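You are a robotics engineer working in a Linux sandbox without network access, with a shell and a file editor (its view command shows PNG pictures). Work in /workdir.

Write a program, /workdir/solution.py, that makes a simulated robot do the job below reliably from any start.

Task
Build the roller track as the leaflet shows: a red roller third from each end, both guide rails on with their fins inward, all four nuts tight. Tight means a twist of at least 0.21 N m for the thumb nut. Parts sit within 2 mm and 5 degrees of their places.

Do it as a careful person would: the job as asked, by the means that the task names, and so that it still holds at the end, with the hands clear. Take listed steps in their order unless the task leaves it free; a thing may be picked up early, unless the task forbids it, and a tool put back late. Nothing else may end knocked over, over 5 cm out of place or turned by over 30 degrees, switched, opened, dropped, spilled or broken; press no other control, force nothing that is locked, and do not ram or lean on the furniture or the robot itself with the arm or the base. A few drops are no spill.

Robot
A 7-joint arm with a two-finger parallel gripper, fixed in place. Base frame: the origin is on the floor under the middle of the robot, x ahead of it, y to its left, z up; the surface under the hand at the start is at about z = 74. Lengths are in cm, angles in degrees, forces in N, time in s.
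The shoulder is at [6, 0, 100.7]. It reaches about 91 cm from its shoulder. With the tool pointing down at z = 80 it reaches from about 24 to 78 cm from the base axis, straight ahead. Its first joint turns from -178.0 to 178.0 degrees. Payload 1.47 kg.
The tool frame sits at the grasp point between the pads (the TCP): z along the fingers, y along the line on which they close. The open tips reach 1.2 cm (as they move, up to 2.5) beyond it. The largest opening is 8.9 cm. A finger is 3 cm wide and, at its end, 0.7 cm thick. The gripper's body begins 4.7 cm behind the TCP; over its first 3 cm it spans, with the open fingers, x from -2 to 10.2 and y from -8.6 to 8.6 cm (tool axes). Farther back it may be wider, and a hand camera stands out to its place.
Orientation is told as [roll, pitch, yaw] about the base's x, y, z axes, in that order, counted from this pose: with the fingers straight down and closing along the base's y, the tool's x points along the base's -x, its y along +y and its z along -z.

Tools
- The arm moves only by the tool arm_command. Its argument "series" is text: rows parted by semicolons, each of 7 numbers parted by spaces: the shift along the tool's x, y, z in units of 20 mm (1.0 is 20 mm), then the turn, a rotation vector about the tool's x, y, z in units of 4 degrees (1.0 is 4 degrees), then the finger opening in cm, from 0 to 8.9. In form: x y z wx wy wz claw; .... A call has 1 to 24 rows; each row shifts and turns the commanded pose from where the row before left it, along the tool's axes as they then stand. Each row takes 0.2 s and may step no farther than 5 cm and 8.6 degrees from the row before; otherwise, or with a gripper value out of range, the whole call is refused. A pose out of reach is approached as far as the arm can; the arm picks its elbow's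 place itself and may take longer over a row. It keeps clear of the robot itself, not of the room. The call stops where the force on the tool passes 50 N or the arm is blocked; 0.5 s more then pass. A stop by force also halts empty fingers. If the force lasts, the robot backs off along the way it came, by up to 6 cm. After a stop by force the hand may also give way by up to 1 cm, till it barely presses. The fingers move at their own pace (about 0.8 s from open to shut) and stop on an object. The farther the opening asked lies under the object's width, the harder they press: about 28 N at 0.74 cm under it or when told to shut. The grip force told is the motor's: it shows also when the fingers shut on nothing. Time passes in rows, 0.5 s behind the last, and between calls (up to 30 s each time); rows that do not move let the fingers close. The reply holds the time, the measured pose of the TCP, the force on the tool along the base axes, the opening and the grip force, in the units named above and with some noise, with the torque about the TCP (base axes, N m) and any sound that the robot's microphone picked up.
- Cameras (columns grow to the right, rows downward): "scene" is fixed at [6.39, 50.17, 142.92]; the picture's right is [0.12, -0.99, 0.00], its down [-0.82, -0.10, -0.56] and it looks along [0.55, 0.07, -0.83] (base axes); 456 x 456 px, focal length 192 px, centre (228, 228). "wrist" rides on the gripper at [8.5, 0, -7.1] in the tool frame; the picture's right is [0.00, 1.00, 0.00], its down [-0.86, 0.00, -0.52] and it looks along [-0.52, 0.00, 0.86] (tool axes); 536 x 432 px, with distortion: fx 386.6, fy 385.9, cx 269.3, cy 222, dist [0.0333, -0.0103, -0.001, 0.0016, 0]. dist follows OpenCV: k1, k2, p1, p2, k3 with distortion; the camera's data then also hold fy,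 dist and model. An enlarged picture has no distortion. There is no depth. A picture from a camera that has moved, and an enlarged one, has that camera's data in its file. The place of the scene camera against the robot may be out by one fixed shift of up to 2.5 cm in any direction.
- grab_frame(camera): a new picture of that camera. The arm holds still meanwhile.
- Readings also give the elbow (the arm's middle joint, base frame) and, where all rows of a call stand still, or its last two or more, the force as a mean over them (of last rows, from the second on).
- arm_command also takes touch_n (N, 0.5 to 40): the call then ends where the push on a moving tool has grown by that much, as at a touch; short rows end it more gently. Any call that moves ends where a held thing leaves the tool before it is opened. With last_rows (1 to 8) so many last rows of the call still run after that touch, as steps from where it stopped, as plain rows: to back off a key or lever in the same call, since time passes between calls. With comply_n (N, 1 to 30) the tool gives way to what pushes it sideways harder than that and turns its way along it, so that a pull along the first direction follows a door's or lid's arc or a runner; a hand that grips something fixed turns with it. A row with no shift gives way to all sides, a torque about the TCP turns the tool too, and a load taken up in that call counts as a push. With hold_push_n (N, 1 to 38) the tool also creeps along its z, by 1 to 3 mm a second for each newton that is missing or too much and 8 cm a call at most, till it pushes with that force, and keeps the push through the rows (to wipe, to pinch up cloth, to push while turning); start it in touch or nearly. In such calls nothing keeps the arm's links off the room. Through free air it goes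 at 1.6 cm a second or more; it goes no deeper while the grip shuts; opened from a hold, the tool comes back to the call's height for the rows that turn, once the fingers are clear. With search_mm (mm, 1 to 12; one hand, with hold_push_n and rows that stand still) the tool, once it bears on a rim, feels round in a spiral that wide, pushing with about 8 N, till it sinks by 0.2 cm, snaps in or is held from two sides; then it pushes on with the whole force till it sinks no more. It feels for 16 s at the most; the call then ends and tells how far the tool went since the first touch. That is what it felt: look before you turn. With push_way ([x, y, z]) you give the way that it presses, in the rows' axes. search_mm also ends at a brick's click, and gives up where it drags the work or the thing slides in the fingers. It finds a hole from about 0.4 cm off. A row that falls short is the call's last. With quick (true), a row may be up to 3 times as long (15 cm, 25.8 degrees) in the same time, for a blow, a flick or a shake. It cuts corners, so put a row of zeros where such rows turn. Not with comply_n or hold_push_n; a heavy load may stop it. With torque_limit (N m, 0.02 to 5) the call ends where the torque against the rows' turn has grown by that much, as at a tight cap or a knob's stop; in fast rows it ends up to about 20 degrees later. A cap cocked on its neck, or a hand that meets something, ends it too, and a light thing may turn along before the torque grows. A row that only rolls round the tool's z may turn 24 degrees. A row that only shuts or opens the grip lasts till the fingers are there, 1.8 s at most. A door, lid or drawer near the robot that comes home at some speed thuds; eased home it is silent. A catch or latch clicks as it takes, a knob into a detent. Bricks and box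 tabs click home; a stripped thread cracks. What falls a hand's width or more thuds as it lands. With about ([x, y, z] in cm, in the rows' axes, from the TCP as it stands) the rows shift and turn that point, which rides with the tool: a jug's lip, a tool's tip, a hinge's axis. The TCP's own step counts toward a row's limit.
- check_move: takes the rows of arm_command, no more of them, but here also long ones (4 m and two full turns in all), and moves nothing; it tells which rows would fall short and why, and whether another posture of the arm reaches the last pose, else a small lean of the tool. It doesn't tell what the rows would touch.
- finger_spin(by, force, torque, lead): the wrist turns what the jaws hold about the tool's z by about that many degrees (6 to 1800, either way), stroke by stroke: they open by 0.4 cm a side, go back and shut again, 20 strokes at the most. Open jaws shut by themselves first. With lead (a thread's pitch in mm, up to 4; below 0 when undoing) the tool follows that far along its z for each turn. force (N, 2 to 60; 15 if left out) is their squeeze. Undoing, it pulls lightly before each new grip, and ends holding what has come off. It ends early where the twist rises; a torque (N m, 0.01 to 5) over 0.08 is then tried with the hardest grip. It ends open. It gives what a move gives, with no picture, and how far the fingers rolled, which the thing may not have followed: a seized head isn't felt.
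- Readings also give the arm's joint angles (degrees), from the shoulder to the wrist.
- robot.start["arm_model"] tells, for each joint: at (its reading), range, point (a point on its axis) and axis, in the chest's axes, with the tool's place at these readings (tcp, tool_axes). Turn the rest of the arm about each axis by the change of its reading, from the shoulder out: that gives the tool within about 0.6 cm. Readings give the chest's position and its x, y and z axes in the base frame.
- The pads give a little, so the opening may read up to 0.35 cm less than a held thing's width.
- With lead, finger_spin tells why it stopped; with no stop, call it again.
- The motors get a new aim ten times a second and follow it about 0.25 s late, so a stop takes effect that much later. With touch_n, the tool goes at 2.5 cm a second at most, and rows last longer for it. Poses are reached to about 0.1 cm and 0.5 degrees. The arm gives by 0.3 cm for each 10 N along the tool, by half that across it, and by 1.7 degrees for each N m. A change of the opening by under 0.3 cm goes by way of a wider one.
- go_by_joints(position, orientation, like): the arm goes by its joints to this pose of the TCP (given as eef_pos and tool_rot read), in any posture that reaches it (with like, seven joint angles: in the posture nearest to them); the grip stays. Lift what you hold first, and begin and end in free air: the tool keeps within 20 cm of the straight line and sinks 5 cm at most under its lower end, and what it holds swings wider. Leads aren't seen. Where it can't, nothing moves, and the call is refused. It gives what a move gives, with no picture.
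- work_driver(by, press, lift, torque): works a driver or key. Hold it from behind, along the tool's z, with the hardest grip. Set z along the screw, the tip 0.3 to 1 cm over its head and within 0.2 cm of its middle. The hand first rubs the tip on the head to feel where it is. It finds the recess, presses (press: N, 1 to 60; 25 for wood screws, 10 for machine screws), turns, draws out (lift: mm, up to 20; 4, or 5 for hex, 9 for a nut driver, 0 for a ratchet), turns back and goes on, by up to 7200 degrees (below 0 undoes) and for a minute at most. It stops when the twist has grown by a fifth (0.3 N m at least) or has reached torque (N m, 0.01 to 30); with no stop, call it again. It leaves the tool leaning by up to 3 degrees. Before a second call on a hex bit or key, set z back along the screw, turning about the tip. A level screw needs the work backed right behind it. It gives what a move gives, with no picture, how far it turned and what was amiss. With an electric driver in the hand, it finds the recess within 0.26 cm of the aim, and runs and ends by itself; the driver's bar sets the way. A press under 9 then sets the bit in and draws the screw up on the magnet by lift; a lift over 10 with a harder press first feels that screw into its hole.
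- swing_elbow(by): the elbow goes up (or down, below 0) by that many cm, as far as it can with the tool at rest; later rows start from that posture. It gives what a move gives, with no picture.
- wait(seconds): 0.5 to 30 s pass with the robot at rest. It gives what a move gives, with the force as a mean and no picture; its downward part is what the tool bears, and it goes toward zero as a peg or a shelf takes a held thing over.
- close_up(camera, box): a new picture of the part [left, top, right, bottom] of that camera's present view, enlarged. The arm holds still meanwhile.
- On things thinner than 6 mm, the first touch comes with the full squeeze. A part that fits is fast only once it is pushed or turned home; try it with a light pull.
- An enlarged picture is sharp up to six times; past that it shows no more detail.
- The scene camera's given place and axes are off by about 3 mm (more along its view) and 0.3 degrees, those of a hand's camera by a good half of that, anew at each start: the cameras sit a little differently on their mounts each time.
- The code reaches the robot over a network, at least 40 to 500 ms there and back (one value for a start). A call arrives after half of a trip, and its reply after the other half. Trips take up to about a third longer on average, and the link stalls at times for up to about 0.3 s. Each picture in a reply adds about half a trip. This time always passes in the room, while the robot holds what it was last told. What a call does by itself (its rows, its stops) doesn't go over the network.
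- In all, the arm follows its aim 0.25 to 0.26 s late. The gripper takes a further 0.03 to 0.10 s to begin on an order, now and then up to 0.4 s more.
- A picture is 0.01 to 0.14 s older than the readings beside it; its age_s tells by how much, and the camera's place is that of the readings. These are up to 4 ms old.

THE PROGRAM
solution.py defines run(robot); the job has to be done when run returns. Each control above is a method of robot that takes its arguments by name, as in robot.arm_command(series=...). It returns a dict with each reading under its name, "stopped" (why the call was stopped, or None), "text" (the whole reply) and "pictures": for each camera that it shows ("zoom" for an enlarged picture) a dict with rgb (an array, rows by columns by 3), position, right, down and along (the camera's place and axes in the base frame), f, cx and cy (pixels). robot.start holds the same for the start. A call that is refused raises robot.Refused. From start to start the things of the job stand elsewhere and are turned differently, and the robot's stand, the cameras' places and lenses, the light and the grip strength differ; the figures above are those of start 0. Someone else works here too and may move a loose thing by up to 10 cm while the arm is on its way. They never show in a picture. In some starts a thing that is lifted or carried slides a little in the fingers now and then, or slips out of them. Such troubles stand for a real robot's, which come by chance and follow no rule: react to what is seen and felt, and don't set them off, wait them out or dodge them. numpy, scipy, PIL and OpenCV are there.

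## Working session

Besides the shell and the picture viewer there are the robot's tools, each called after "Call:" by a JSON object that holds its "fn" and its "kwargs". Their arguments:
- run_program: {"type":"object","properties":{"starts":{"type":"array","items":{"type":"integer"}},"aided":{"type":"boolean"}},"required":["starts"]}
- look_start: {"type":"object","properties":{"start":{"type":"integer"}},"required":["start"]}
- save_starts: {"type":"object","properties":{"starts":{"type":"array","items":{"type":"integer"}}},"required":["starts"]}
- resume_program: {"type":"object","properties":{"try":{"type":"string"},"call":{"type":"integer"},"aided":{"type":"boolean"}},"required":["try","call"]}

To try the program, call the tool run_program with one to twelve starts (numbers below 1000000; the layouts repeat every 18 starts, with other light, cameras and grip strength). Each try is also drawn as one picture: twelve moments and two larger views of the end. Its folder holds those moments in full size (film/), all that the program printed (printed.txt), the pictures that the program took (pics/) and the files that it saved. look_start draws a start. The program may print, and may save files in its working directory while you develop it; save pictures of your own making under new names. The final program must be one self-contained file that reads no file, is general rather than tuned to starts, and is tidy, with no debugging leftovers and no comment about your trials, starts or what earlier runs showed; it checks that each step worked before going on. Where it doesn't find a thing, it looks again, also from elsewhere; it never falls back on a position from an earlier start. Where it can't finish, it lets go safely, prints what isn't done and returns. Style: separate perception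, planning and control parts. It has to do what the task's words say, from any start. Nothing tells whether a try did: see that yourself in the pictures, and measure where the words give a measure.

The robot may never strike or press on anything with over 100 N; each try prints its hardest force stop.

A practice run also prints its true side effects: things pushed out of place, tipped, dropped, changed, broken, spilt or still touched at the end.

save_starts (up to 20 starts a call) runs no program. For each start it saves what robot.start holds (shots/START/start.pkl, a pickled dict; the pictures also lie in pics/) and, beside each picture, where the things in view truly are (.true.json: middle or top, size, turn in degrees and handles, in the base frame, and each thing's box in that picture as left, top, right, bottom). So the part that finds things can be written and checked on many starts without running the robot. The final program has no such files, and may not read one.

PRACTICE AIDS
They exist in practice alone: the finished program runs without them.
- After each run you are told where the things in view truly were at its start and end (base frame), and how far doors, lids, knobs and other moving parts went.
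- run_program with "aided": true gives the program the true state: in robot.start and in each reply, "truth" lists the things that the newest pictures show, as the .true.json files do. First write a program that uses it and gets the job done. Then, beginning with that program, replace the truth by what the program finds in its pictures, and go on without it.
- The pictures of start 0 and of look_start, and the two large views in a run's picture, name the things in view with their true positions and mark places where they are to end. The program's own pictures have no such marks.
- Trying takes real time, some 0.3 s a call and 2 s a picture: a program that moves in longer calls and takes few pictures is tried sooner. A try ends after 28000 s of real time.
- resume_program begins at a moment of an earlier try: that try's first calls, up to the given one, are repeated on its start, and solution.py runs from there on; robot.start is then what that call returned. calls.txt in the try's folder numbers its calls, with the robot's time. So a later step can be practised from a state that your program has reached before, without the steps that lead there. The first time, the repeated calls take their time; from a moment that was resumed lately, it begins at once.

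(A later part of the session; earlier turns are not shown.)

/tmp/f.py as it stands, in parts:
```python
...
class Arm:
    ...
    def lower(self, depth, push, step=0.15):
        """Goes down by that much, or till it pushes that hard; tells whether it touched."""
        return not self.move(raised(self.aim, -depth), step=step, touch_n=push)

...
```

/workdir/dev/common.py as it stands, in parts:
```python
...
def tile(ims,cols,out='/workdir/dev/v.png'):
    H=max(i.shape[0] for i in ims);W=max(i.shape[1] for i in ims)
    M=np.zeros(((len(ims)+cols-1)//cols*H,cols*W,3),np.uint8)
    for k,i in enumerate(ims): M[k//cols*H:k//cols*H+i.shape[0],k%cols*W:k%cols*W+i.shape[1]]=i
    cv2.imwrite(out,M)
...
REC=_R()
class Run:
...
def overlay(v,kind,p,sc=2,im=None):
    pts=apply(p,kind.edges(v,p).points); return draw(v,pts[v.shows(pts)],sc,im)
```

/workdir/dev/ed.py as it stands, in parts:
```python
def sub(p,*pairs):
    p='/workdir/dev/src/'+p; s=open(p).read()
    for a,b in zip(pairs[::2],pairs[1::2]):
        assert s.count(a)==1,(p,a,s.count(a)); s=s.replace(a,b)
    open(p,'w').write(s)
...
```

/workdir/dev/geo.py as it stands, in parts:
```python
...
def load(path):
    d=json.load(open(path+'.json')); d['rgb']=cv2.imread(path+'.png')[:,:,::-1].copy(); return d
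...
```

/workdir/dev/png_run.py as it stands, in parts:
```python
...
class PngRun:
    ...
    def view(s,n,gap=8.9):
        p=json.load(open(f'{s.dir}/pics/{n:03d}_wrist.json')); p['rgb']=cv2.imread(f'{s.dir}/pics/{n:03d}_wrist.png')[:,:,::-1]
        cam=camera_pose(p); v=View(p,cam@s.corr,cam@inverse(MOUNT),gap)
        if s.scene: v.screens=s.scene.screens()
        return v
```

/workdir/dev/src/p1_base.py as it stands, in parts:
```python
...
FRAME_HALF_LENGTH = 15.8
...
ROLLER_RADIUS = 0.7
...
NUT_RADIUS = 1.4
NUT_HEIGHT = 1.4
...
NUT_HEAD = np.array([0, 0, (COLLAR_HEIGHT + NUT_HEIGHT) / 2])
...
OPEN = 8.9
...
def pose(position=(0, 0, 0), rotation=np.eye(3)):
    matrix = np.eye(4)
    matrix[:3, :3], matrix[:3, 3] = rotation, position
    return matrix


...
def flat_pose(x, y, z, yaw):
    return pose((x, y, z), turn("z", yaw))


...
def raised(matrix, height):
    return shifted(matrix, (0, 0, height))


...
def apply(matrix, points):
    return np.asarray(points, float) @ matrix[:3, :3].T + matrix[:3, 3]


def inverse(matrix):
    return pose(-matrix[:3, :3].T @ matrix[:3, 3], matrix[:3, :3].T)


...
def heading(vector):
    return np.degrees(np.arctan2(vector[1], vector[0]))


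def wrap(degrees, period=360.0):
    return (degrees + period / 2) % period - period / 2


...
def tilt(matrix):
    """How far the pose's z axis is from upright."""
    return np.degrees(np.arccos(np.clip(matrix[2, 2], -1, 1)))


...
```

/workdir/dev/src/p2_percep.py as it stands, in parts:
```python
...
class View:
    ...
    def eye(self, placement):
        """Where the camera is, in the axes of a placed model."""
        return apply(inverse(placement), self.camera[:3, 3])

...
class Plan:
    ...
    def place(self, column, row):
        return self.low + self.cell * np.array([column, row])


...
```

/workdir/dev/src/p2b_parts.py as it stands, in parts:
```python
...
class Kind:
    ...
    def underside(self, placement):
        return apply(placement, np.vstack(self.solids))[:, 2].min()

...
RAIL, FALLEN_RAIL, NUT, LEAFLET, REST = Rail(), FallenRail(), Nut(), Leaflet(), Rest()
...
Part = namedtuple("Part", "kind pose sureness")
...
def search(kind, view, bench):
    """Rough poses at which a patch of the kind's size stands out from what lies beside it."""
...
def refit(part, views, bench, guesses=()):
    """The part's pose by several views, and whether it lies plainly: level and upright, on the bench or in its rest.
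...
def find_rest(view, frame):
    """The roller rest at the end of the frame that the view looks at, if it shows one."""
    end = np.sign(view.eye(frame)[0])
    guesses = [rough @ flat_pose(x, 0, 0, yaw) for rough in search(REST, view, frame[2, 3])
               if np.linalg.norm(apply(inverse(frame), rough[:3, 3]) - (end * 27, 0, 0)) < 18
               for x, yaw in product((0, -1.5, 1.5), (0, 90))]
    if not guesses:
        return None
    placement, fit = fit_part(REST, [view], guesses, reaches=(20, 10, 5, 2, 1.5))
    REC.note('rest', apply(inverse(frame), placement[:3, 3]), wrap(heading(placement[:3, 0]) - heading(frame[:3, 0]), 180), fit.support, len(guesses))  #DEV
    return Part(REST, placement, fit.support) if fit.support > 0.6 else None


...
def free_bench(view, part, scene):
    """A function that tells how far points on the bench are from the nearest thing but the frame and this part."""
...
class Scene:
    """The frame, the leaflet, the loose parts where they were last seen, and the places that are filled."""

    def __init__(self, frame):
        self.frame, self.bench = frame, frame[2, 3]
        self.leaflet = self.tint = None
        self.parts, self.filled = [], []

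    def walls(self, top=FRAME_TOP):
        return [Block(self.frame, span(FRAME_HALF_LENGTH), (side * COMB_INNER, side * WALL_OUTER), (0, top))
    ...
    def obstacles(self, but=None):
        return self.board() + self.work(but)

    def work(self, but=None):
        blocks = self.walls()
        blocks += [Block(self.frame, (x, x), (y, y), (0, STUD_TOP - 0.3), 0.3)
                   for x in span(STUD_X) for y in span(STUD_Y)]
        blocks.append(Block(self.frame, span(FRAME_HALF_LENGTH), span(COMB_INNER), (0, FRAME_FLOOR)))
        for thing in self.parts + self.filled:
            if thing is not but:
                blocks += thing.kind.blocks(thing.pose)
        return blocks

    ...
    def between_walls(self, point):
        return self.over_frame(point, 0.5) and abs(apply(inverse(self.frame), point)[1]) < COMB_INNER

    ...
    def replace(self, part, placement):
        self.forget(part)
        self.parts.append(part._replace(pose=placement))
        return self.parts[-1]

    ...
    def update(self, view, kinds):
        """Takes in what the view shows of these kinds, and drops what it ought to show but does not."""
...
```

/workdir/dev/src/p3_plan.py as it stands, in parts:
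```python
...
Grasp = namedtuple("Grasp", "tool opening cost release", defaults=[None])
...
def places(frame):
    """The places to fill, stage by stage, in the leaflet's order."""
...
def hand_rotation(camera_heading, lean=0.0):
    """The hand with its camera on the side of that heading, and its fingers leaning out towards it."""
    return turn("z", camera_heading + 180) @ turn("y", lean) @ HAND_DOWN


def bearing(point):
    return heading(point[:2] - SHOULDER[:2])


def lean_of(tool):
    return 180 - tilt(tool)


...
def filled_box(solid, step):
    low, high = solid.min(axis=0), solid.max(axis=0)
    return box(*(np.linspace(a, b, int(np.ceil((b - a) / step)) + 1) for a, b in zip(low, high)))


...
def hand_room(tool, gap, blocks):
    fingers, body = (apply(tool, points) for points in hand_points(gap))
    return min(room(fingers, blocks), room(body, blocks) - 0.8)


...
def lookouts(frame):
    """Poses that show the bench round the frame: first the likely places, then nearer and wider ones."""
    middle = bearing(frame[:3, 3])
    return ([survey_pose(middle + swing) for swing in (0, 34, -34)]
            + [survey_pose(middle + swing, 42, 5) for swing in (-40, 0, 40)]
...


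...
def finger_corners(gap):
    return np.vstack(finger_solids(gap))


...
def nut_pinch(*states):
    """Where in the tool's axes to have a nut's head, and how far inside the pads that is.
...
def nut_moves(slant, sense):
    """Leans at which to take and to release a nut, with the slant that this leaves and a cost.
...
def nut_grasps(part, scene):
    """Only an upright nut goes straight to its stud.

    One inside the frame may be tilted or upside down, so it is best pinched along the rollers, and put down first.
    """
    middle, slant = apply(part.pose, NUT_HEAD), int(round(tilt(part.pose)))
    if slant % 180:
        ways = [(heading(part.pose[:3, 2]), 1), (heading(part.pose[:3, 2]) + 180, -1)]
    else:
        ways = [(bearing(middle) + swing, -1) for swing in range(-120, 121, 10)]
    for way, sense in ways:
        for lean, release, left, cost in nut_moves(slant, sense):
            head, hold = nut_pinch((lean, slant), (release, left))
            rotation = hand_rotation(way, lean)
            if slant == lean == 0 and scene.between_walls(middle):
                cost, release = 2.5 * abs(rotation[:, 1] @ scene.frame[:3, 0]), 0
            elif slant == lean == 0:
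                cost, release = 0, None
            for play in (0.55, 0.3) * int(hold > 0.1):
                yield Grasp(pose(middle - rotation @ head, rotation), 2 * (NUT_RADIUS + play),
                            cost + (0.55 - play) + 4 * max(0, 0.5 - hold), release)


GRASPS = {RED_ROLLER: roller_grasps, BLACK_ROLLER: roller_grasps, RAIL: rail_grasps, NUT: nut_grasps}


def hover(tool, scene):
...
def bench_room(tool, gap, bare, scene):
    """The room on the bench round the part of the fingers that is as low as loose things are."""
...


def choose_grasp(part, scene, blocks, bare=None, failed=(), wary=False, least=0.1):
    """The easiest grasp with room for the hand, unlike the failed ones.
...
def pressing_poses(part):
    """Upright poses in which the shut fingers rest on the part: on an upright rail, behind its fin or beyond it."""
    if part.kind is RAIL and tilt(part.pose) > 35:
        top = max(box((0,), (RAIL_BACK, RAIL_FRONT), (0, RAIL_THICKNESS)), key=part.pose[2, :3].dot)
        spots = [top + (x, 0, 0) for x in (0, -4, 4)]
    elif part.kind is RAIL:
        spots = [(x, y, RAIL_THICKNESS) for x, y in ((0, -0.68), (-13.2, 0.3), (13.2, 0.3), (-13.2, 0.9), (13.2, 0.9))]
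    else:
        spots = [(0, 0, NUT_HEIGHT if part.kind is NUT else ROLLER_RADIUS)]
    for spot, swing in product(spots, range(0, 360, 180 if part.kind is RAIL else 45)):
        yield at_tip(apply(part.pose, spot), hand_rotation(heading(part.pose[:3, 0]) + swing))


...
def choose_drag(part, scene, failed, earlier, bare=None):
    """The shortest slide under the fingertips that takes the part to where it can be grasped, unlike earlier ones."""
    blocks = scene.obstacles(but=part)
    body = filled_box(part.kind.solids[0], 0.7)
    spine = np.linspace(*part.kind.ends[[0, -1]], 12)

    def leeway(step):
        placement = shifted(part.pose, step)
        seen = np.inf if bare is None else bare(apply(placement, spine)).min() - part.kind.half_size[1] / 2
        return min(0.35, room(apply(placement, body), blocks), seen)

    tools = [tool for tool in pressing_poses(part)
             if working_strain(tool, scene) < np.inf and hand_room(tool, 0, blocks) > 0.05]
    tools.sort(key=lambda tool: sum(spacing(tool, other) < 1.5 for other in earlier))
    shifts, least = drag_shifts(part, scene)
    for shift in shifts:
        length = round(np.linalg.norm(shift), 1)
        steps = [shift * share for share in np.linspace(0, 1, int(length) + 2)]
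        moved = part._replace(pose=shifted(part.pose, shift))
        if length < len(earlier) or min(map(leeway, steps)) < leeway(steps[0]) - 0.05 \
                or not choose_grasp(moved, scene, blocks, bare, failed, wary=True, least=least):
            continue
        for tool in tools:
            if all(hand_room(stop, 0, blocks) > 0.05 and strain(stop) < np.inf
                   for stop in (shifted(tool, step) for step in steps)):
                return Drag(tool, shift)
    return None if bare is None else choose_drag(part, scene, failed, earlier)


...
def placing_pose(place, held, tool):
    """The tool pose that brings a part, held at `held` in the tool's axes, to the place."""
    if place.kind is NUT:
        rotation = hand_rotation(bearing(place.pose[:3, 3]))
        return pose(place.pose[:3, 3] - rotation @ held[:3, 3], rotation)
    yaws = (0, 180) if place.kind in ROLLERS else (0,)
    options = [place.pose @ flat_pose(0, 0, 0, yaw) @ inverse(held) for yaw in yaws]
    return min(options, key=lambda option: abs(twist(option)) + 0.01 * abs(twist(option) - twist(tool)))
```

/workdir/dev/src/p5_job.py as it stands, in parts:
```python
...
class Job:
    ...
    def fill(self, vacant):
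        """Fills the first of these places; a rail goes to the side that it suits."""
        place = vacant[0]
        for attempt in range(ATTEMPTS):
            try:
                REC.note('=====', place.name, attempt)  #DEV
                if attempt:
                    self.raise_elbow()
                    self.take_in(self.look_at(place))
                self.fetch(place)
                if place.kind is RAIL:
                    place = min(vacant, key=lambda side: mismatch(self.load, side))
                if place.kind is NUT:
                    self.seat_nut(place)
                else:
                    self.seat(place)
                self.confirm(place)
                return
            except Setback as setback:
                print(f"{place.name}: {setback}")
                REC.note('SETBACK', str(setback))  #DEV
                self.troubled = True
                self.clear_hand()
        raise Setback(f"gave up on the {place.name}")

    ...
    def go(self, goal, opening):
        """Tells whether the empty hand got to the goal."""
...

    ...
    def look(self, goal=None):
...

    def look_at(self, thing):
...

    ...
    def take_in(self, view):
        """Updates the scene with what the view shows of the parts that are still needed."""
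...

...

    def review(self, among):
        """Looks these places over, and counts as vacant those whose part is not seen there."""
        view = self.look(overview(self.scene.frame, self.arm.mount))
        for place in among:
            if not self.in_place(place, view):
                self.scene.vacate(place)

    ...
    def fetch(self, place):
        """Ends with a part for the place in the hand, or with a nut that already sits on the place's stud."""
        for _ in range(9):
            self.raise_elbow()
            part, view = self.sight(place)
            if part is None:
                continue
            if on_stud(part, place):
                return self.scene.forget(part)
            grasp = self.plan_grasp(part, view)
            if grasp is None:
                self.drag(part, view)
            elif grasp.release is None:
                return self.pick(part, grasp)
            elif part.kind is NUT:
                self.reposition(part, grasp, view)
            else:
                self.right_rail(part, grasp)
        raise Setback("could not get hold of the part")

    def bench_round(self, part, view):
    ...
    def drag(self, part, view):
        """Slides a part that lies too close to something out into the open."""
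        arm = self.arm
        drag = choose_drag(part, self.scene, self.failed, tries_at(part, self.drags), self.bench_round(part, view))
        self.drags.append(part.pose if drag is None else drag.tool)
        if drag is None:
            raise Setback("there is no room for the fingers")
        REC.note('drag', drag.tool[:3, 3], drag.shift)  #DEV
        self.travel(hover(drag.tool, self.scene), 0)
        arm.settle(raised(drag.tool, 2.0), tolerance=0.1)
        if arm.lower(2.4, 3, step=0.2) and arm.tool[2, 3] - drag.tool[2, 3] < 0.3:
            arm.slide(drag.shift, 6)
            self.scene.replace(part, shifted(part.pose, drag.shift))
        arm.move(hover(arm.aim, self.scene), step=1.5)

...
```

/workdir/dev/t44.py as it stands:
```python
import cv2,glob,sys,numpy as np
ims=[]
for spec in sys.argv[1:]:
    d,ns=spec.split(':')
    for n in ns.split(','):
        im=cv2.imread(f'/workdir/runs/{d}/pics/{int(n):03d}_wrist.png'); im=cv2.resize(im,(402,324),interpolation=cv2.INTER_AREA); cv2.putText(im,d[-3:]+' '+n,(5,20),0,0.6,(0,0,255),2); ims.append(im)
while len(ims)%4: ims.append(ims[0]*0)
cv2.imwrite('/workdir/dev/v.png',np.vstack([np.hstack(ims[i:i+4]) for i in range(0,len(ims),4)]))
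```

```bash
cd /workdir/dev; cat src/p4_control.py; grep -n "class Block" -A32 src/p1_base.py; cat ../runs/038_start145/printed.txt; sed -n 385,415p ../runs/038_start145/calls.txt | cut -c1-150
```

```text
# =============================================================================
# Control
# =============================================================================

SPELL = 1800                       # degrees of turning asked for in one call


class Setback(Exception):
    """A step did not work out; another attempt may."""


class Arm:
    """Moves the hand between poses in the base frame and takes pictures."""

    def __init__(self, robot):
        self.robot = robot
        self.opening = OPEN
        self.correction = np.eye(4)
        self._read(robot.start)
        self.aim = self.tool.copy()
        self.mount = inverse(self.tool) @ camera_pose(robot.start["pictures"]["wrist"])

    def _call(self, name, **arguments):
        try:
            return getattr(self.robot, name)(**arguments)
        except self.robot.Refused as refusal:
            raise Setback(f"the robot refused a move: {refusal}") from None

    def _read(self, reply):
        self.tool = pose(reply["eef_pos"], turn("xyz", reply["tool_rot"]) @ HAND_DOWN)
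        self.gap, self.joints = reply["finger_gap"], reply["joint angles"]
        self.stopped = reply["stopped"]

    def _track(self, reply, aim):
        """Keeps the commanded pose, which the robot does not report, in step with the readings."""
        self._read(reply)
        miss = inverse(aim) @ self.tool
        arrived = not self.stopped and np.linalg.norm(miss[:3, 3]) < 0.8 \
            and np.linalg.norm(rotation_vector(miss[:3, :3])) < 2.0
        self.aim = aim if arrived else self.tool.copy()
        return arrived

    def _rows(self, start, goal, step):
        """Rows along the straight line, each with the pose that it leads to."""
        shift = goal[:3, 3] - start[:3, 3]
        spin = rotation_vector(start[:3, :3].T @ goal[:3, :3])
        count = int(np.ceil(max(np.linalg.norm(shift) / step, np.linalg.norm(spin) / 8.0, 1e-6)))
        rows, here = [], start
        for _ in range(count):
            move = np.r_[here[:3, :3].T @ shift, spin] / count
            here = here @ small_pose(move)
            rows.append((np.r_[move[:3] / 2, move[3:] / 4, self.opening], here))
        return rows

    def move(self, *goals, opening=None, step=4.0, rest=0, **options):
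        """Goes straight from goal to goal, then rests for so many rows; tells whether it got there."""
        if opening is not None:
            self.opening = opening
        rows, here = [], self.aim
        for goal in goals:
            rows += self._rows(here, goal, step)
            here = goal
        rows += self._rows(here, here, step) * rest
        for first in range(0, len(rows), 24):
            batch = rows[first:first + 24]
            series = "; ".join(" ".join(f"{number:.5f}" for number in row) for row, _ in batch)
            if not self._track(self._call("arm_command", series=series, **options), batch[-1][1]):
                return False
        return True

    def settle(self, goal, points=((0, 0, 0),), tolerance=0.05):
        """Goes to the goal and corrects the aim till these points of the tool are level with their places."""
        arrived = self.move(goal, step=2.0, rest=1, touch_n=10)
        for attempt in range(8):
            misses = apply(goal, points) - apply(self.tool, points)
            if not arrived or np.linalg.norm(misses[:, :2], axis=1).max() < tolerance * (1 + attempt / 8):
                break
            spin = rotation_vector(self.tool[:3, :3].T @ goal[:3, :3])
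            arrived = self.move(shifted(self.aim, 0.6 * (goal[:3, 3] - self.tool[:3, 3]))
                                @ small_pose(np.r_[0, 0, 0, 0.6 * spin * (np.abs(spin) > 0.12)]), rest=1)
        return arrived

    def lower(self, depth, push, step=0.15):
        """Goes down by that much, or till it pushes that hard; tells whether it touched."""
        return not self.move(raised(self.aim, -depth), step=step, touch_n=push)

    def slide(self, shift, push):
        """Moves along a surface while pressing on it."""
        self.move(shifted(self.aim, shift), step=0.25, hold_push_n=push)
        self.aim = self.tool.copy()

    def wring(self, held, degrees, push):
        """Turns the load round its upright while pressing it down."""
        load, shares = self.aim @ held, np.linspace(0, 1, int(abs(degrees) / 7.5) + 2)[1:]
        self.move(*(swung(load, share * degrees) @ inverse(held) for share in shares), hold_push_n=push)
        self.aim = self.tool.copy()

    def tug(self):
        """Pulls the load up lightly; tells whether something holds it back."""
        return not self.move(raised(self.aim, 0.7), step=0.1, touch_n=6)

    def grip(self, opening):
        self.move(self.aim, opening=opening)

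    def wait(self, seconds=0.5):
        self._read(self._call("wait", seconds=seconds))

    def holds(self, kind):
        return self.opening == 0 and abs(self.gap - kind.width) < 0.3

    def screw(self, torque):
        """Turns what is between the fingers for a spell; tells the twist at which that ended early, or else 0."""
        self._read(self._call("finger_spin", by=SPELL, torque=torque, lead=THREAD_PITCH_MM))
        self.aim, self.opening = self.tool.copy(), max(self.gap, 2 * NUT_RADIUS + 0.8)
        slipped = re.search(r"(\d+\.\d+) N m", self.stopped or "")
        return float(slipped[1]) if slipped else torque * ("torque asked" in (self.stopped or ""))

    def swing(self, goal):
        """Goes to the goal by the joints, with the elbow up."""
        angles = Rotation.from_matrix(goal[:3, :3] @ HAND_DOWN).as_euler("xyz", degrees=True)
        posture = upright_posture(bearing(goal[:3, 3]))
        try:
            reply = self._call("go_by_joints", position=goal[:3, 3].tolist(), orientation=angles.tolist(), like=posture)
        except Setback:
            return self.move(goal)
        return self._track(reply, goal)

    def look(self):
        picture = self._call("grab_frame", camera="wrist")["pictures"]["wrist"]
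        return View(picture, camera_pose(picture) @ self.correction, self.tool, self.gap)
169:class Block:
170-    """A placed box, grown all round by `rounding`."""
171-
172-    def __init__(self, placement, xs, ys, zs, rounding=0.0):
173-        self.low, self.high = np.sort([xs, ys, zs], axis=1).T
174-        self.local, self.rounding = inverse(placement), rounding
175-        self.heights = apply(placement, box(xs, ys, zs))[:, 2]
176-
177-    def distance(self, points):
178-        local = apply(self.local, points)
179-        beyond = np.maximum(self.low - local, local - self.high)
180-        return np.linalg.norm(np.maximum(beyond, 0), axis=-1) + np.minimum(beyond.max(axis=-1), 0) - self.rounding
181-
182-    def top_near(self, points, margin):
183-        """The block's top for points that lie within the margin of it as seen from above, and 0 for the rest."""
184-        levels = np.linspace(self.heights.min(), self.heights.max(), 3)
185-        near = np.min([self.distance(points * (1, 1, 0) + (0, 0, z)) for z in levels], axis=0) < margin
186-        return near * (self.heights.max() + self.rounding)
187-
188-    def hides(self, points, eye):
189-        local = apply(self.local, points)
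190-        way = apply(self.local, eye) - local + 1e-9
191-        first, last = (self.low - local) / way, (self.high - local) / way
192-        return np.minimum(first, last).max(axis=-1).clip(0.005) < np.maximum(first, last).min(axis=-1).clip(None, 1)
193-
194-
195-PADS = pose((0, 0, TIP - 0.6))      # where the fingers bear on what they hold, in the tool's axes
196-
197-
198-def tip_reach(gap):
199-    """How far the fingertips reach past the TCP at this opening."""
200-    return np.interp(gap, [0, 3.6, 5.0, 7.0, OPEN], [TIP, TIP - 0.03, 2.3, 1.85, 1.23])
201-
black roller in slot 4: the part does not go home
far left nut: the part slipped out of the fingers
far left nut: the fingers met something on the way down
far left nut: the fingers met something on the way down
far right nut: the fingers met something on the way down
far right nut: the fingers met something on the way down
far right nut: the fingers met something on the way down
far right nut: the fingers met something on the way down
far right nut: the fingers met something on the way down
far right nut: the fingers met something on the way down
far right nut: the fingers met something on the way down
The roller track is built.
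385 1019.1 s grab_frame
386 1023.0 s arm_command
387 1023.1 s grab_frame
388 1027.4 s arm_command
389 1030.4 s arm_command
390 1031.4 s arm_command
391 1032.4 s arm_command
392 1033.3 s arm_command
393 1034.9 s arm_command
394 1036.1 s arm_command
395 1041.9 s arm_command
396 1045.7 s arm_command
397 1046.7 s arm_command
398 1048.0 s arm_command
399 1052.0 s arm_command
400 1052.1 s grab_frame
401 1055.6 s arm_command
402 1055.7 s grab_frame
403 1059.5 s arm_command
404 1059.6 s grab_frame
405 1064.4 s arm_command
406 1064.5 s grab_frame
407 1069.9 s arm_command
408 1070.7 s arm_command
409 1070.8 s grab_frame
410 1073.4 s arm_command
411 1076.4 s arm_command
412 1077.3 s arm_command
413 1078.3 s arm_command
414 1080.0 s arm_command
415 1081.6 s arm_command
```

```bash
cd /workdir/dev; cat > t47.py <<'E'
from png_run import *
import os
for run in sorted(os.listdir('../runs')):
    if not os.path.exists(f'../runs/{run}/cal.pkl') or run<'020': continue
    try: R=Run(run)
    except Exception as e: print(run,'ERR',e); continue
    out=[]
    for n in R.have:
        s=pickle.load(open(f'{R.dir}/p{n:04d}.pkl','rb')); e=apply(inverse(R.frame),np.array(s['pic']['position']))
        if abs(e[0])>18 and e[2]>42: out.append(n)
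    if len(out)>2 or len(R.have)<60 or run[:3] in('026','028','029','031','032','034','035','036','037'): print(run,len(R.have),out)
E
timeout 500 python3 t47.py; python3 t44.py 038_start145:450,452,454,457,548,550,552,555,705,707,727,729
```

```text
020_start25 189 [3, 20, 22]
020_start31 203 [3, 17, 19, 348, 350, 352, 356, 358, 379, 381, 383, 387, 389, 397, 407, 409, 411, 415, 417, 425, 435, 437, 439, 443, 445, 453, 463, 465, 467, 471, 473, 481, 489, 491, 493, 497, 499, 507, 517, 519, 521, 525, 527, 535, 543, 545, 547, 551, 553, 561]
020_start33 111 [3, 6, 20, 22]
021_start39 152 [3, 17, 19, 537]
021_start49 121 [3, 17, 19, 288, 290, 292, 296, 298, 318, 322, 324, 328, 330, 340, 352, 356, 358, 362, 364, 374]
021_start51 155 [3, 17, 19]
023_start49 142 [4, 6, 14, 18, 22, 26, 28, 36, 50, 52, 56, 60, 62, 70, 84, 86, 90, 94, 96, 106, 120, 122, 126, 130, 132, 142, 156, 158, 162, 166, 168, 178, 192, 194, 198, 203, 213, 227, 229, 233, 237, 239, 249, 263, 267, 271, 283]
024_start49 37 [4, 6]
025_start101 111 [3, 6, 20, 22]
025_start102 102 [3, 20, 22]
025_start103 96 [3, 17, 19]
025_start104 96 [3, 7, 24, 26]
025_start106 89 [3, 20, 22]
026_start101 24 [4, 6]
027_start108 93 [3, 20, 22]
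027_start110 91 [3, 20, 22]
027_start112 91 [3, 20, 22]
027_start114 78 [3, 17, 19]
027_start115 186 [3, 17, 19, 451, 453, 457, 461, 463, 471, 481, 483, 487, 491, 493, 501, 511, 513, 517, 521, 525, 533, 543, 545, 549, 553, 555, 561, 571, 573, 577, 581, 583, 591, 601, 603, 607, 611, 613, 621]
027_start116 103 [3, 20, 22]
027_start117 90 [3, 20, 22]
027_start119 100 [3, 20, 22]
028_start100 33 [17, 19]
028_start103 31 [3, 17, 19]
028_start110 34 [3, 20, 22]
028_start115 13 [3, 17, 19]
029_start115 68 [4, 6]
030_start120 184 [3, 6, 23, 25, 226, 228, 230, 234, 236, 242, 260, 262, 264, 268, 270, 276, 292, 294, 296, 300, 307, 325, 327, 329, 333, 335, 341, 361, 363, 365, 369, 371, 377, 395, 397, 399, 403, 405, 411, 431, 433, 435, 439, 441, 447, 463, 465, 467, 471, 473, 479]
030_start122 103 [3, 20, 22]
030_start123 168 [3, 6, 9, 23, 25]
030_start124 89 [3, 6, 23, 25]
030_start125 100 [3, 6, 23, 25]
030_start127 96 [3, 20, 22]
030_start128 94 [3, 6, 9, 23, 25]
030_start129 91 [3, 17, 19]
031_start120 288 [4, 6]
032_start120 19 [4, 6]
033_start132 88 [3, 17, 19]
033_start134 93 [3, 20, 22]
033_start135 98 [3, 20, 22]
033_start137 111 [3, 17, 19]
033_start138 90 [3, 6, 20, 22]
033_start139 98 [3, 6, 23, 25]
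033_start140 131 [3, 20, 22, 209, 211, 215, 223, 225, 233, 257, 259, 263]
033_start141 101 [3, 20, 22]
033_start142 90 [3, 20, 22]
033_start143 108 [3, 20, 22]
034_start138 95 [4, 6, 109, 111, 113, 117, 119, 125, 133, 135, 137, 141, 143, 149, 157, 159, 161, 165, 167, 173, 179, 181, 183, 187, 189, 195, 205, 207, 209, 213, 215, 221, 229, 231, 233, 237, 239, 245]
035_start138 ERR need at least one array to concatenate
036_start138 106 [4, 6, 201, 203, 205, 209, 211, 217, 346, 348, 350, 354, 356, 362, 384, 386, 388, 392, 394, 400]
037_start138 53 [4, 6]
numpy/_core/fromnumeric.py:3860: RuntimeWarning: Mean of empty slice.
  return _methods._mean(a, axis=axis, dtype=dtype,
numpy/_core/_methods.py:144: RuntimeWarning: invalid value encountered in divide
  ret = ret.dtype.type(ret / rcount)
```

View /workdir/dev/v.png

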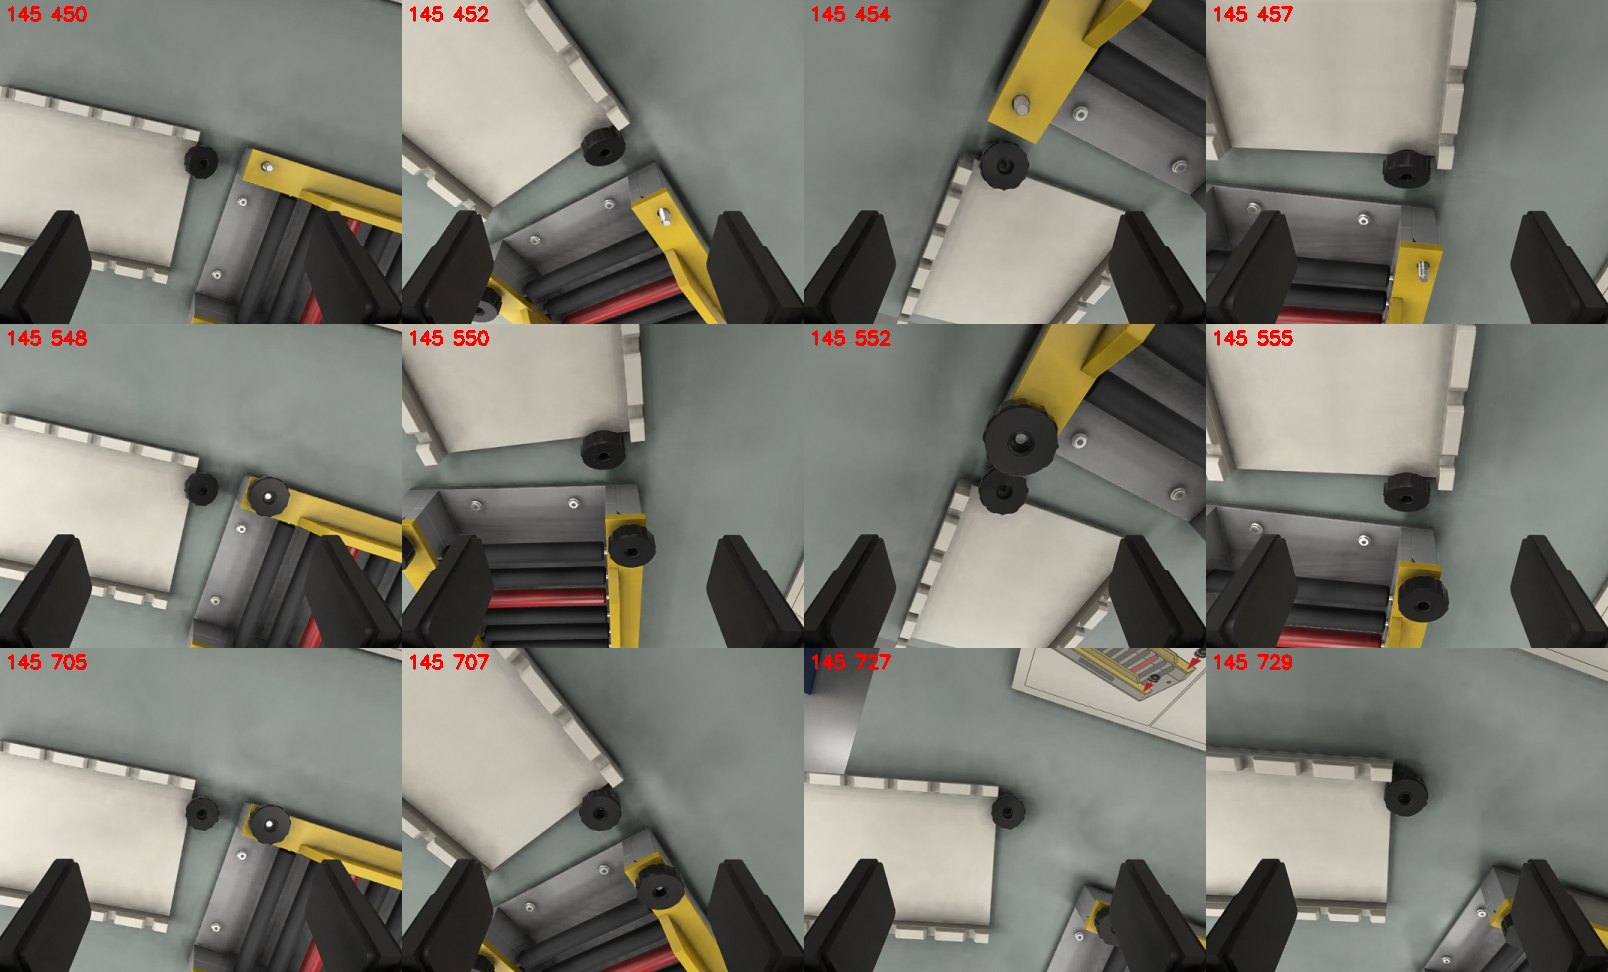

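```bash
cd /workdir/dev; cat > t46.py <<'E'
from png_run import *
ims=[]
def one(R,ns,tag):
    for n in ns:
        v=R.view(n); t=time.time(); print(tag,n,end=' '); p=find_rest(v,R.frame); 
        if p is None: print('   NONE',round(time.time()-t,1))
        im=overlay(v,REST,p.pose,1) if p else np.uint8(v.rgb[:,:,::-1]).copy(); ims.append(cv2.resize(im,None,fx=.75,fy=.75,interpolation=cv2.INTER_AREA))
for run,ns in [('020_start31',[348,350]),('021_start39',[537]),('021_start49',[288,290]),('027_start115',[451,453]),('029_start115',[4,6]),('026_start101',[4,6]),('030_start120',[226,228]),('036_start138',[346,348]),('024_start49',[4,6])]:
    one(Run(run),ns,run)
R=PngRun('038_start145'); one(R,[450,548,727],'145')
tile(ims[:20],4)
E
timeout 550 python3 t46.py 2>&1 | grep -v Warn
```

```text
  return _methods._mean(a, axis=axis, dtype=dtype,
  ret = ret.dtype.type(ret / rcount)
020_start31 348 # rest [-28.012, -8.437, 0.0] 8.193 0.947 30
020_start31 350 # rest [27.468, -6.209, -0.0] -13.581 0.968 36
021_start39 537 # rest [-25.65, -2.208, 0.0] 9.36 0.968 36
021_start49 288 # rest [-27.458, -8.446, -0.0] 7.503 0.95 42
021_start49 290 # rest [27.772, -6.334, -0.0] -13.634 0.984 30
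027_start115 451 # rest [-26.099, -6.78, -0.0] -10.249 0.95 30
027_start115 453 # rest [27.366, -4.105, -0.0] 0.553 0.793 36
029_start115 4 # rest [-26.079, -6.746, -0.0] -10.249 0.956 30
029_start115 6 # rest [27.363, -4.094, -0.0] 0.526 0.793 36
026_start101 4 # rest [-25.957, -1.875, -0.0] -2.231 0.954 36
026_start101 6 # rest [25.876, -1.167, 0.0] -17.612 0.783 42
030_start120 226 # rest [-26.758, -4.985, 0.0] 10.312 0.974 36
030_start120 228 # rest [26.349, -1.858, -0.0] -9.023 0.938 30
036_start138 346 # rest [-26.835, -4.93, 0.0] 10.615 0.995 30
036_start138 348 # rest [26.564, -1.951, -0.0] -9.349 0.938 30
024_start49 4 # rest [-27.437, -8.467, -0.0] 7.513 0.95 36
024_start49 6 # rest [27.784, -6.347, -0.0] -13.656 0.979 30
145 450 # rest [-27.393, 0.73, -0.0] 5.209 0.849 36
145 548 # rest [-27.388, 0.748, -0.0] 5.466 0.844 36
145 727 # rest [-31.735, 4.584, -0.0] 16.875 0.675 30
```

View /workdir/dev/v.png

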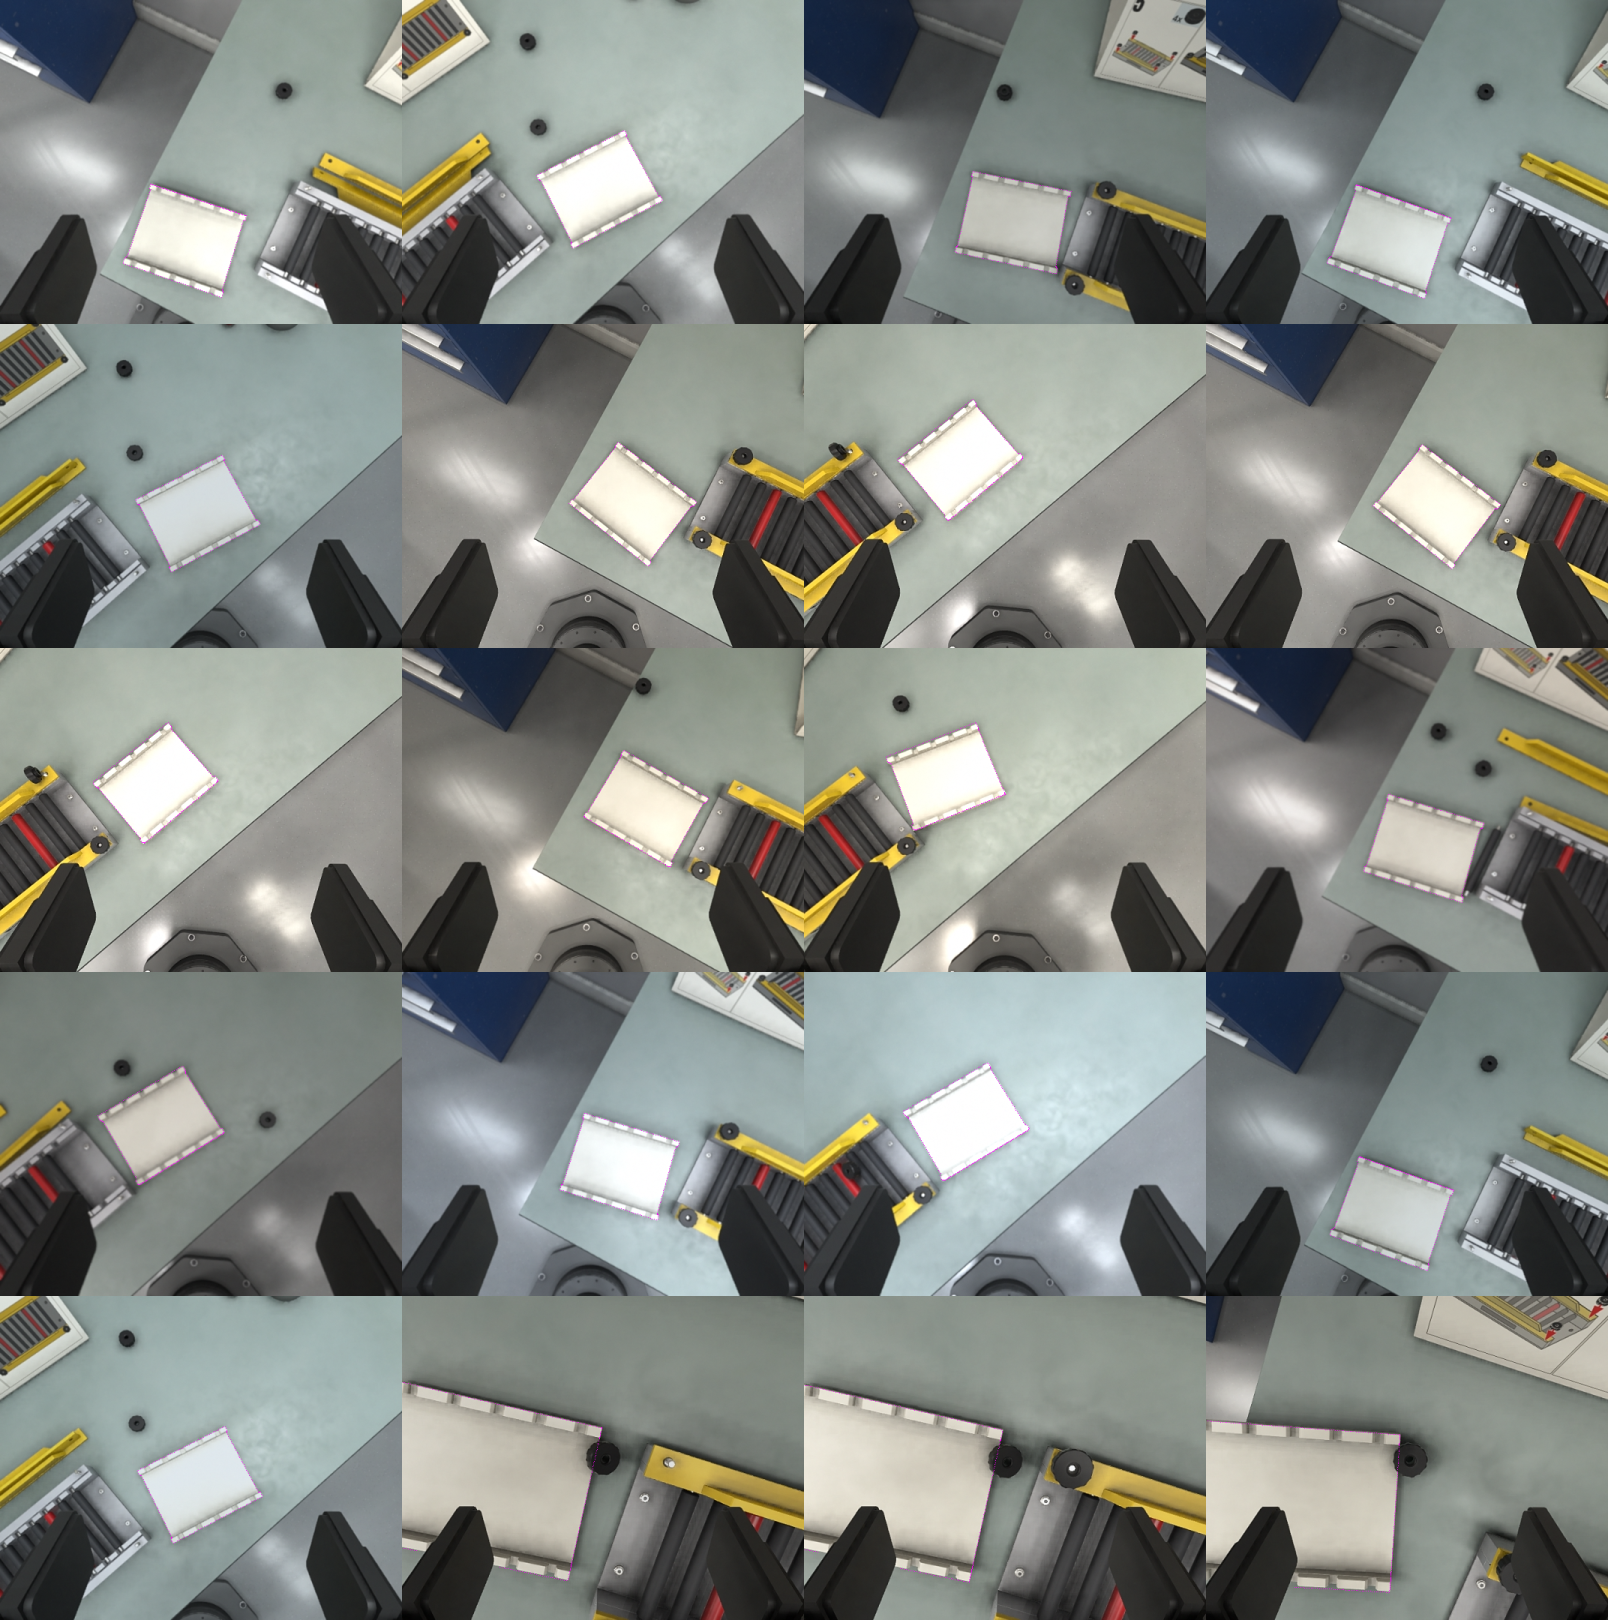

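```bash
cd /workdir/dev; cat ed.py; cat > e23.py <<'E'
from ed import *
sub('src/p2b_parts.py','''    """The roller rest at the end of the frame that the view looks at, if it shows one."""
    end = np.sign(view.eye(frame)[0])
    guesses = [rough @ flat_pose(x, 0, 0, yaw) for rough in search(REST, view, frame[2, 3])
               if np.linalg.norm(apply(inverse(frame), rough[:3, 3]) - (end * 27, 0, 0)) < 18
               for x, yaw in product((0, -1.5, 1.5), (0, 90))]
''','''    """The empty roller rest beyond the end of the frame that the view looks at, if it shows one."""
    def beyond_end(placement):
        x, y, _ = apply(inverse(frame), placement[:3, 3])
        return 5 < x * np.sign(view.eye(frame)[0]) - FRAME_HALF_LENGTH < 30 and abs(y) < 22

    guesses = [rough @ flat_pose(x, 0, 0, yaw) for rough in filter(beyond_end, search(REST, view, frame[2, 3]))
               for x, yaw in product((0, -1.5, 1.5), (0, 90))]
''')
sub('src/p2b_parts.py','''    return Part(REST, placement, fit.support) if fit.support > 0.6 else None''','''    return Part(REST, placement, fit.support) if fit.support > 0.7 and beyond_end(placement) else None''')
sub('src/p2b_parts.py','''    """The frame, the leaflet, the loose parts where they were last seen, and the places that are filled."""''','''    """The frame, the leaflet, the loose parts and the rests where they were last seen, and the filled places."""''')
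sub('src/p2b_parts.py','''        self.parts, self.filled = [], []''','''        self.parts, self.rests, self.filled = [], [], []''')
sub('src/p2b_parts.py','''        for thing in self.parts + self.filled:''','''        for thing in self.parts + self.rests + self.filled:''')
sub('src/p3_plan.py','''    One inside the frame may be tilted or upside down, so it is best pinched along the rollers, and put down first.
    """
    middle, slant = apply(part.pose, NUT_HEAD), int(round(tilt(part.pose)))
    if slant % 180:
        ways = [(heading(part.pose[:3, 2]), 1), (heading(part.pose[:3, 2]) + 180, -1)]
    else:
        ways = [(bearing(middle) + swing, -1) for swing in range(-120, 121, 10)]
    for way, sense in ways:
        for lean, release, left, cost in nut_moves(slant, sense):
            head, hold = nut_pinch((lean, slant), (release, left))
            rotation = hand_rotation(way, lean)
            if slant == lean == 0 and scene.between_walls(middle):
                cost, release = 2.5 * abs(rotation[:, 1] @ scene.frame[:3, 0]), 0
            elif slant == lean == 0:
                cost, release = 0, None
            for play in (0.55, 0.3) * int(hold > 0.1):
                yield Grasp(pose(middle - rotation @ head, rotation), 2 * (NUT_RADIUS + play),
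                            cost + (0.55 - play) + 4 * max(0, 0.5 - hold), release)
''','''    One inside the frame may be tilted or upside down, so it is best pinched along the rollers, and put down first.
    One with a slight slant can be pinched from any side.  A higher pinch keeps the fingers off a plate beside the nut.
    """
    middle, slant = apply(part.pose, NUT_HEAD), int(round(tilt(part.pose)))
    all_round = [bearing(middle) + swing for swing in range(-120, 121, 10)]
    if slant % 180:
        ways = [(heading(part.pose[:3, 2]), 1), (heading(part.pose[:3, 2]) + 180, -1)]
    else:
        ways = [(way, -1) for way in all_round]
    moves = [(way, *move) for way, sense in ways for move in nut_moves(slant, sense)]
    moves += [(way, 0, 0, slant, 7) for way in all_round if 0 < slant < 32]
    for way, lean, release, left, cost in moves:
        head, hold = nut_pinch((lean, slant), (release, left))
        rotation = hand_rotation(way, lean)
        if slant == lean == 0 and scene.between_walls(middle):
            cost, release = 2.5 * abs(rotation[:, 1] @ scene.frame[:3, 0]), 0
        elif slant == lean == 0:
            cost, release = 0, None
        for play, lift in product((0.55, 0.3), (0, 0.17, 0.34)):
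            if hold - lift > 0.1:
                yield Grasp(raised(pose(middle - rotation @ head, rotation), lift), 2 * (NUT_RADIUS + play),
                            cost + (0.55 - play) + 4 * (lift + max(0, 0.5 + lift - hold)), release)
''')
sub('src/p3_plan.py','''    else:
        spots = [(0, 0, NUT_HEIGHT if part.kind is NUT else ROLLER_RADIUS)]
''','''    elif part.kind is NUT:
        upward = part.pose[2, :3]
        spots = [NUT_HEAD + upward * np.max((np.vstack(NUT.solids) - NUT_HEAD) @ upward)]
    else:
        spots = [(0, 0, ROLLER_RADIUS)]
''')
sub('src/p3_plan.py','''    body = filled_box(part.kind.solids[0], 0.7)
''','''    body = np.vstack(NUT.solids) if part.kind is NUT else filled_box(part.kind.solids[0], 0.7)
''')
sub('src/p5_job.py','''                    self.take_in(self.look_at(place))
                self.fetch(place)
''','''                    if place.kind is NUT:
                        self.locate_rests()
                    self.take_in(self.look_at(place))
                self.fetch(place)
''')
sub('src/p5_job.py','''    def review(self, among):
''','''    def locate_rests(self):
        """Finds the empty roller rests, as a nut that has fallen may lie against one."""
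        frame = self.scene.frame
        rests = [find_rest(self.look(), frame) for tool in lookouts(frame)[1:3] if self.go(tool, OPEN)]
        self.scene.rests = [rest for rest in rests if rest is not None]

    def review(self, among):
''')
sub('src/p5_job.py','''        if arm.lower(2.4, 3, step=0.2) and''','''        if arm.lower(2.8 if part.kind is NUT else 2.4, 3, step=0.2) and''')
E
python3 e23.py && cat > t45.py <<'E'
from png_run import *
R=PngRun('038_start145'); sc=R.scene; L=lambda p:apply(inverse(R.frame),p).round(2)
P=[p for s in places(R.frame) for p in s]; sc.filled=[p for p in P if p.name not in('far right nut','far left nut')]
REC.on=False
sc.rests=[find_rest(R.view(450),R.frame)]
for ns in ([450,452,454,457],[548,550,552,555],[620,622,624,627],[705,707]):
    vs=[R.view(n) for n in ns]; sc.parts=[]; sc.update(vs[0],[NUT])
    parts=[p for p in sc.parts if L(p.pose[:3,3])[0]<-16]
    if not parts: print(ns,'none'); continue
    part=parts[0]; pl,plain=refit(part,vs,sc.bench) if len(vs)>1 else (part.pose,None); part=sc.replace(part,pl)
    print(ns,L(pl[:3,3]),'tilt',round(tilt(pl)),'under',round(NUT.underside(pl)-sc.bench,2),plain)
    bare=free_bench(vs[0],part,sc)
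    failed=[];drags=[]
    for k in range(6):
        t=time.time()
        wary=len(failed)>len(drags); blocks=sc.obstacles(but=part)
        gr=choose_grasp(part,sc,blocks,bare,failed,wary)
        if gr is not None:
            failed.append(gr.tool); print('  grasp',round(wrap(heading(gr.tool[:3,0])-heading(R.frame[:3,0]))),'lean',round(lean_of(gr.tool)),np.round(gr[1:3],2),gr[3],'tipz',round(apply(gr.tool,finger_corners(gr.opening))[:,2].min()-sc.bench,2),'room',round(hand_room(gr.tool,gr.opening,blocks),2),'seen',bench_room(gr.tool,gr.opening,bare,sc),round(time.time()-t,1))
        else:
            d=choose_drag(part,sc,failed,drags,bare); drags.append(part.pose if d is None else d.tool)
            print('  drag',None if d is None else ((R.frame[:3,:3].T@d.shift).round(1),round(wrap(heading(d.tool[:3,0])-heading(R.frame[:3,0])))),round(time.time()-t,1))
E
timeout 550 python3 t45.py 2>&1 | grep -v Warn
```

```text
def sub(p,*pairs):
    p='/workdir/dev/src/'+p; s=open(p).read()
    for a,b in zip(pairs[::2],pairs[1::2]):
        assert s.count(a)==1,(p,a,s.count(a)); s=s.replace(a,b)
    open(p,'w').write(s)
def cut(p,start,end,new):
    p='/workdir/dev/src/'+p; s=open(p).read()
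    assert s.count(start)==1,(start,s.count(start)); i=s.index(start); j=s.index(end,i+1) if end else len(s)
    open(p,'w').write(s[:i]+new+s[j:])
[450, 452, 454, 457] [-19.34   5.75   0.36] tilt 25 under 0.03 False hover [([-19.08, 5.77, 10.44], 148)]
  grasp -174 lean 5 (3.9, np.float64(6.826467920803401), -20) seen 0.07368164
  grasp 6 lean 0 (3.9, np.float64(8.934778045913848), 25) seen 0.119677745
  grasp 6 lean 0 (3.9, np.float64(10.934778045913848), 25) seen 0.119677745
  drag (array([-0.3,  8. ,  0. ]), 47)
  drag (array([-0.3,  8. ,  0. ]), 47)
  drag (array([-0.3,  8. ,  0. ]), 47)
  grasp 6 lean 35 (3.9, np.float64(11.683998728878032), 60) seen 0.0
[467, 469, 474] [-19.34   5.7    0.34] tilt 25 under -0.0 False hover [([-18.4, 5.85, 10.47], 178)]
[548, 550, 552, 555] [-19.19   5.75   0.34] tilt 21 under 0.06 False hover [([-18.24, 5.7, 10.41], 178)]
  grasp -174 lean 0 (3.9, np.float64(6.541123735289505), -20) seen 0.10781251
  grasp -174 lean 0 (3.9, np.float64(8.541123735289505), -20) seen 0.10781251
  grasp -174 lean 0 (3.9, np.float64(10.541123735289503), -20) seen 0.10781251
  drag (array([-1.9,  7.8,  0. ]), 59)
  drag (array([-1.9,  7.8,  0. ]), 59)
  drag (array([-1.9,  7.8,  0. ]), 59)
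  grasp 6 lean 40 (3.9, np.float64(12.115698718860571), 60) seen 0.0
[620, 622, 624, 627] [-19.13   5.83   0.28] tilt 18 under 0.03 False hover [([-18.97, 5.84, 10.55], 58)]
[694, 696] [-18.94   5.97   0.  ] tilt 0 under 0.0 True hover [([-19.24, 5.39, 10.37], 68)]
[705, 707] [-18.92   5.97   0.  ] tilt 0 under 0.0 True hover [([-19.32, 6.35, 10.46], 148)]
[717] [-18.91   5.99   0.  ] tilt 0 under 0.0 None hover []
[727, 729] [-24.32  11.71   0.  ] tilt 0 under 0.0 True hover [([-24.31, 11.71, 10.01], 111)]
Traceback (most recent call last):
  File "/workdir/dev/e23.py", line 2, in <module>
    sub('src/p2b_parts.py','''    """The roller rest at the end of the frame that the view looks at, if it shows one."""
    ~~~^^^^^^^^^^^^^^^^^^^^^^^^^^^^^^^^^^^^^^^^^^^^^^^^^^^^^^^^^^^^^^^^^^^^^^^^^^^^^^^^^^^^^^^^^^^^^^^^^^^^^^^^^^^^^^^^^
        end = np.sign(view.eye(frame)[0])
        ^^^^^^^^^^^^^^^^^^^^^^^^^^^^^^^^^
    ...<9 lines>...
                   for x, yaw in product((0, -1.5, 1.5), (0, 90))]
                   ^^^^^^^^^^^^^^^^^^^^^^^^^^^^^^^^^^^^^^^^^^^^^^^
    ''')
    ^^^^
  File "/workdir/dev/ed.py", line 2, in sub
    p='/workdir/dev/src/'+p; s=open(p).read()
                               ~~~~^^^
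FileNotFoundError: [Errno 2] No such file or directory: '/workdir/dev/src/src/p2b_parts.py'
```

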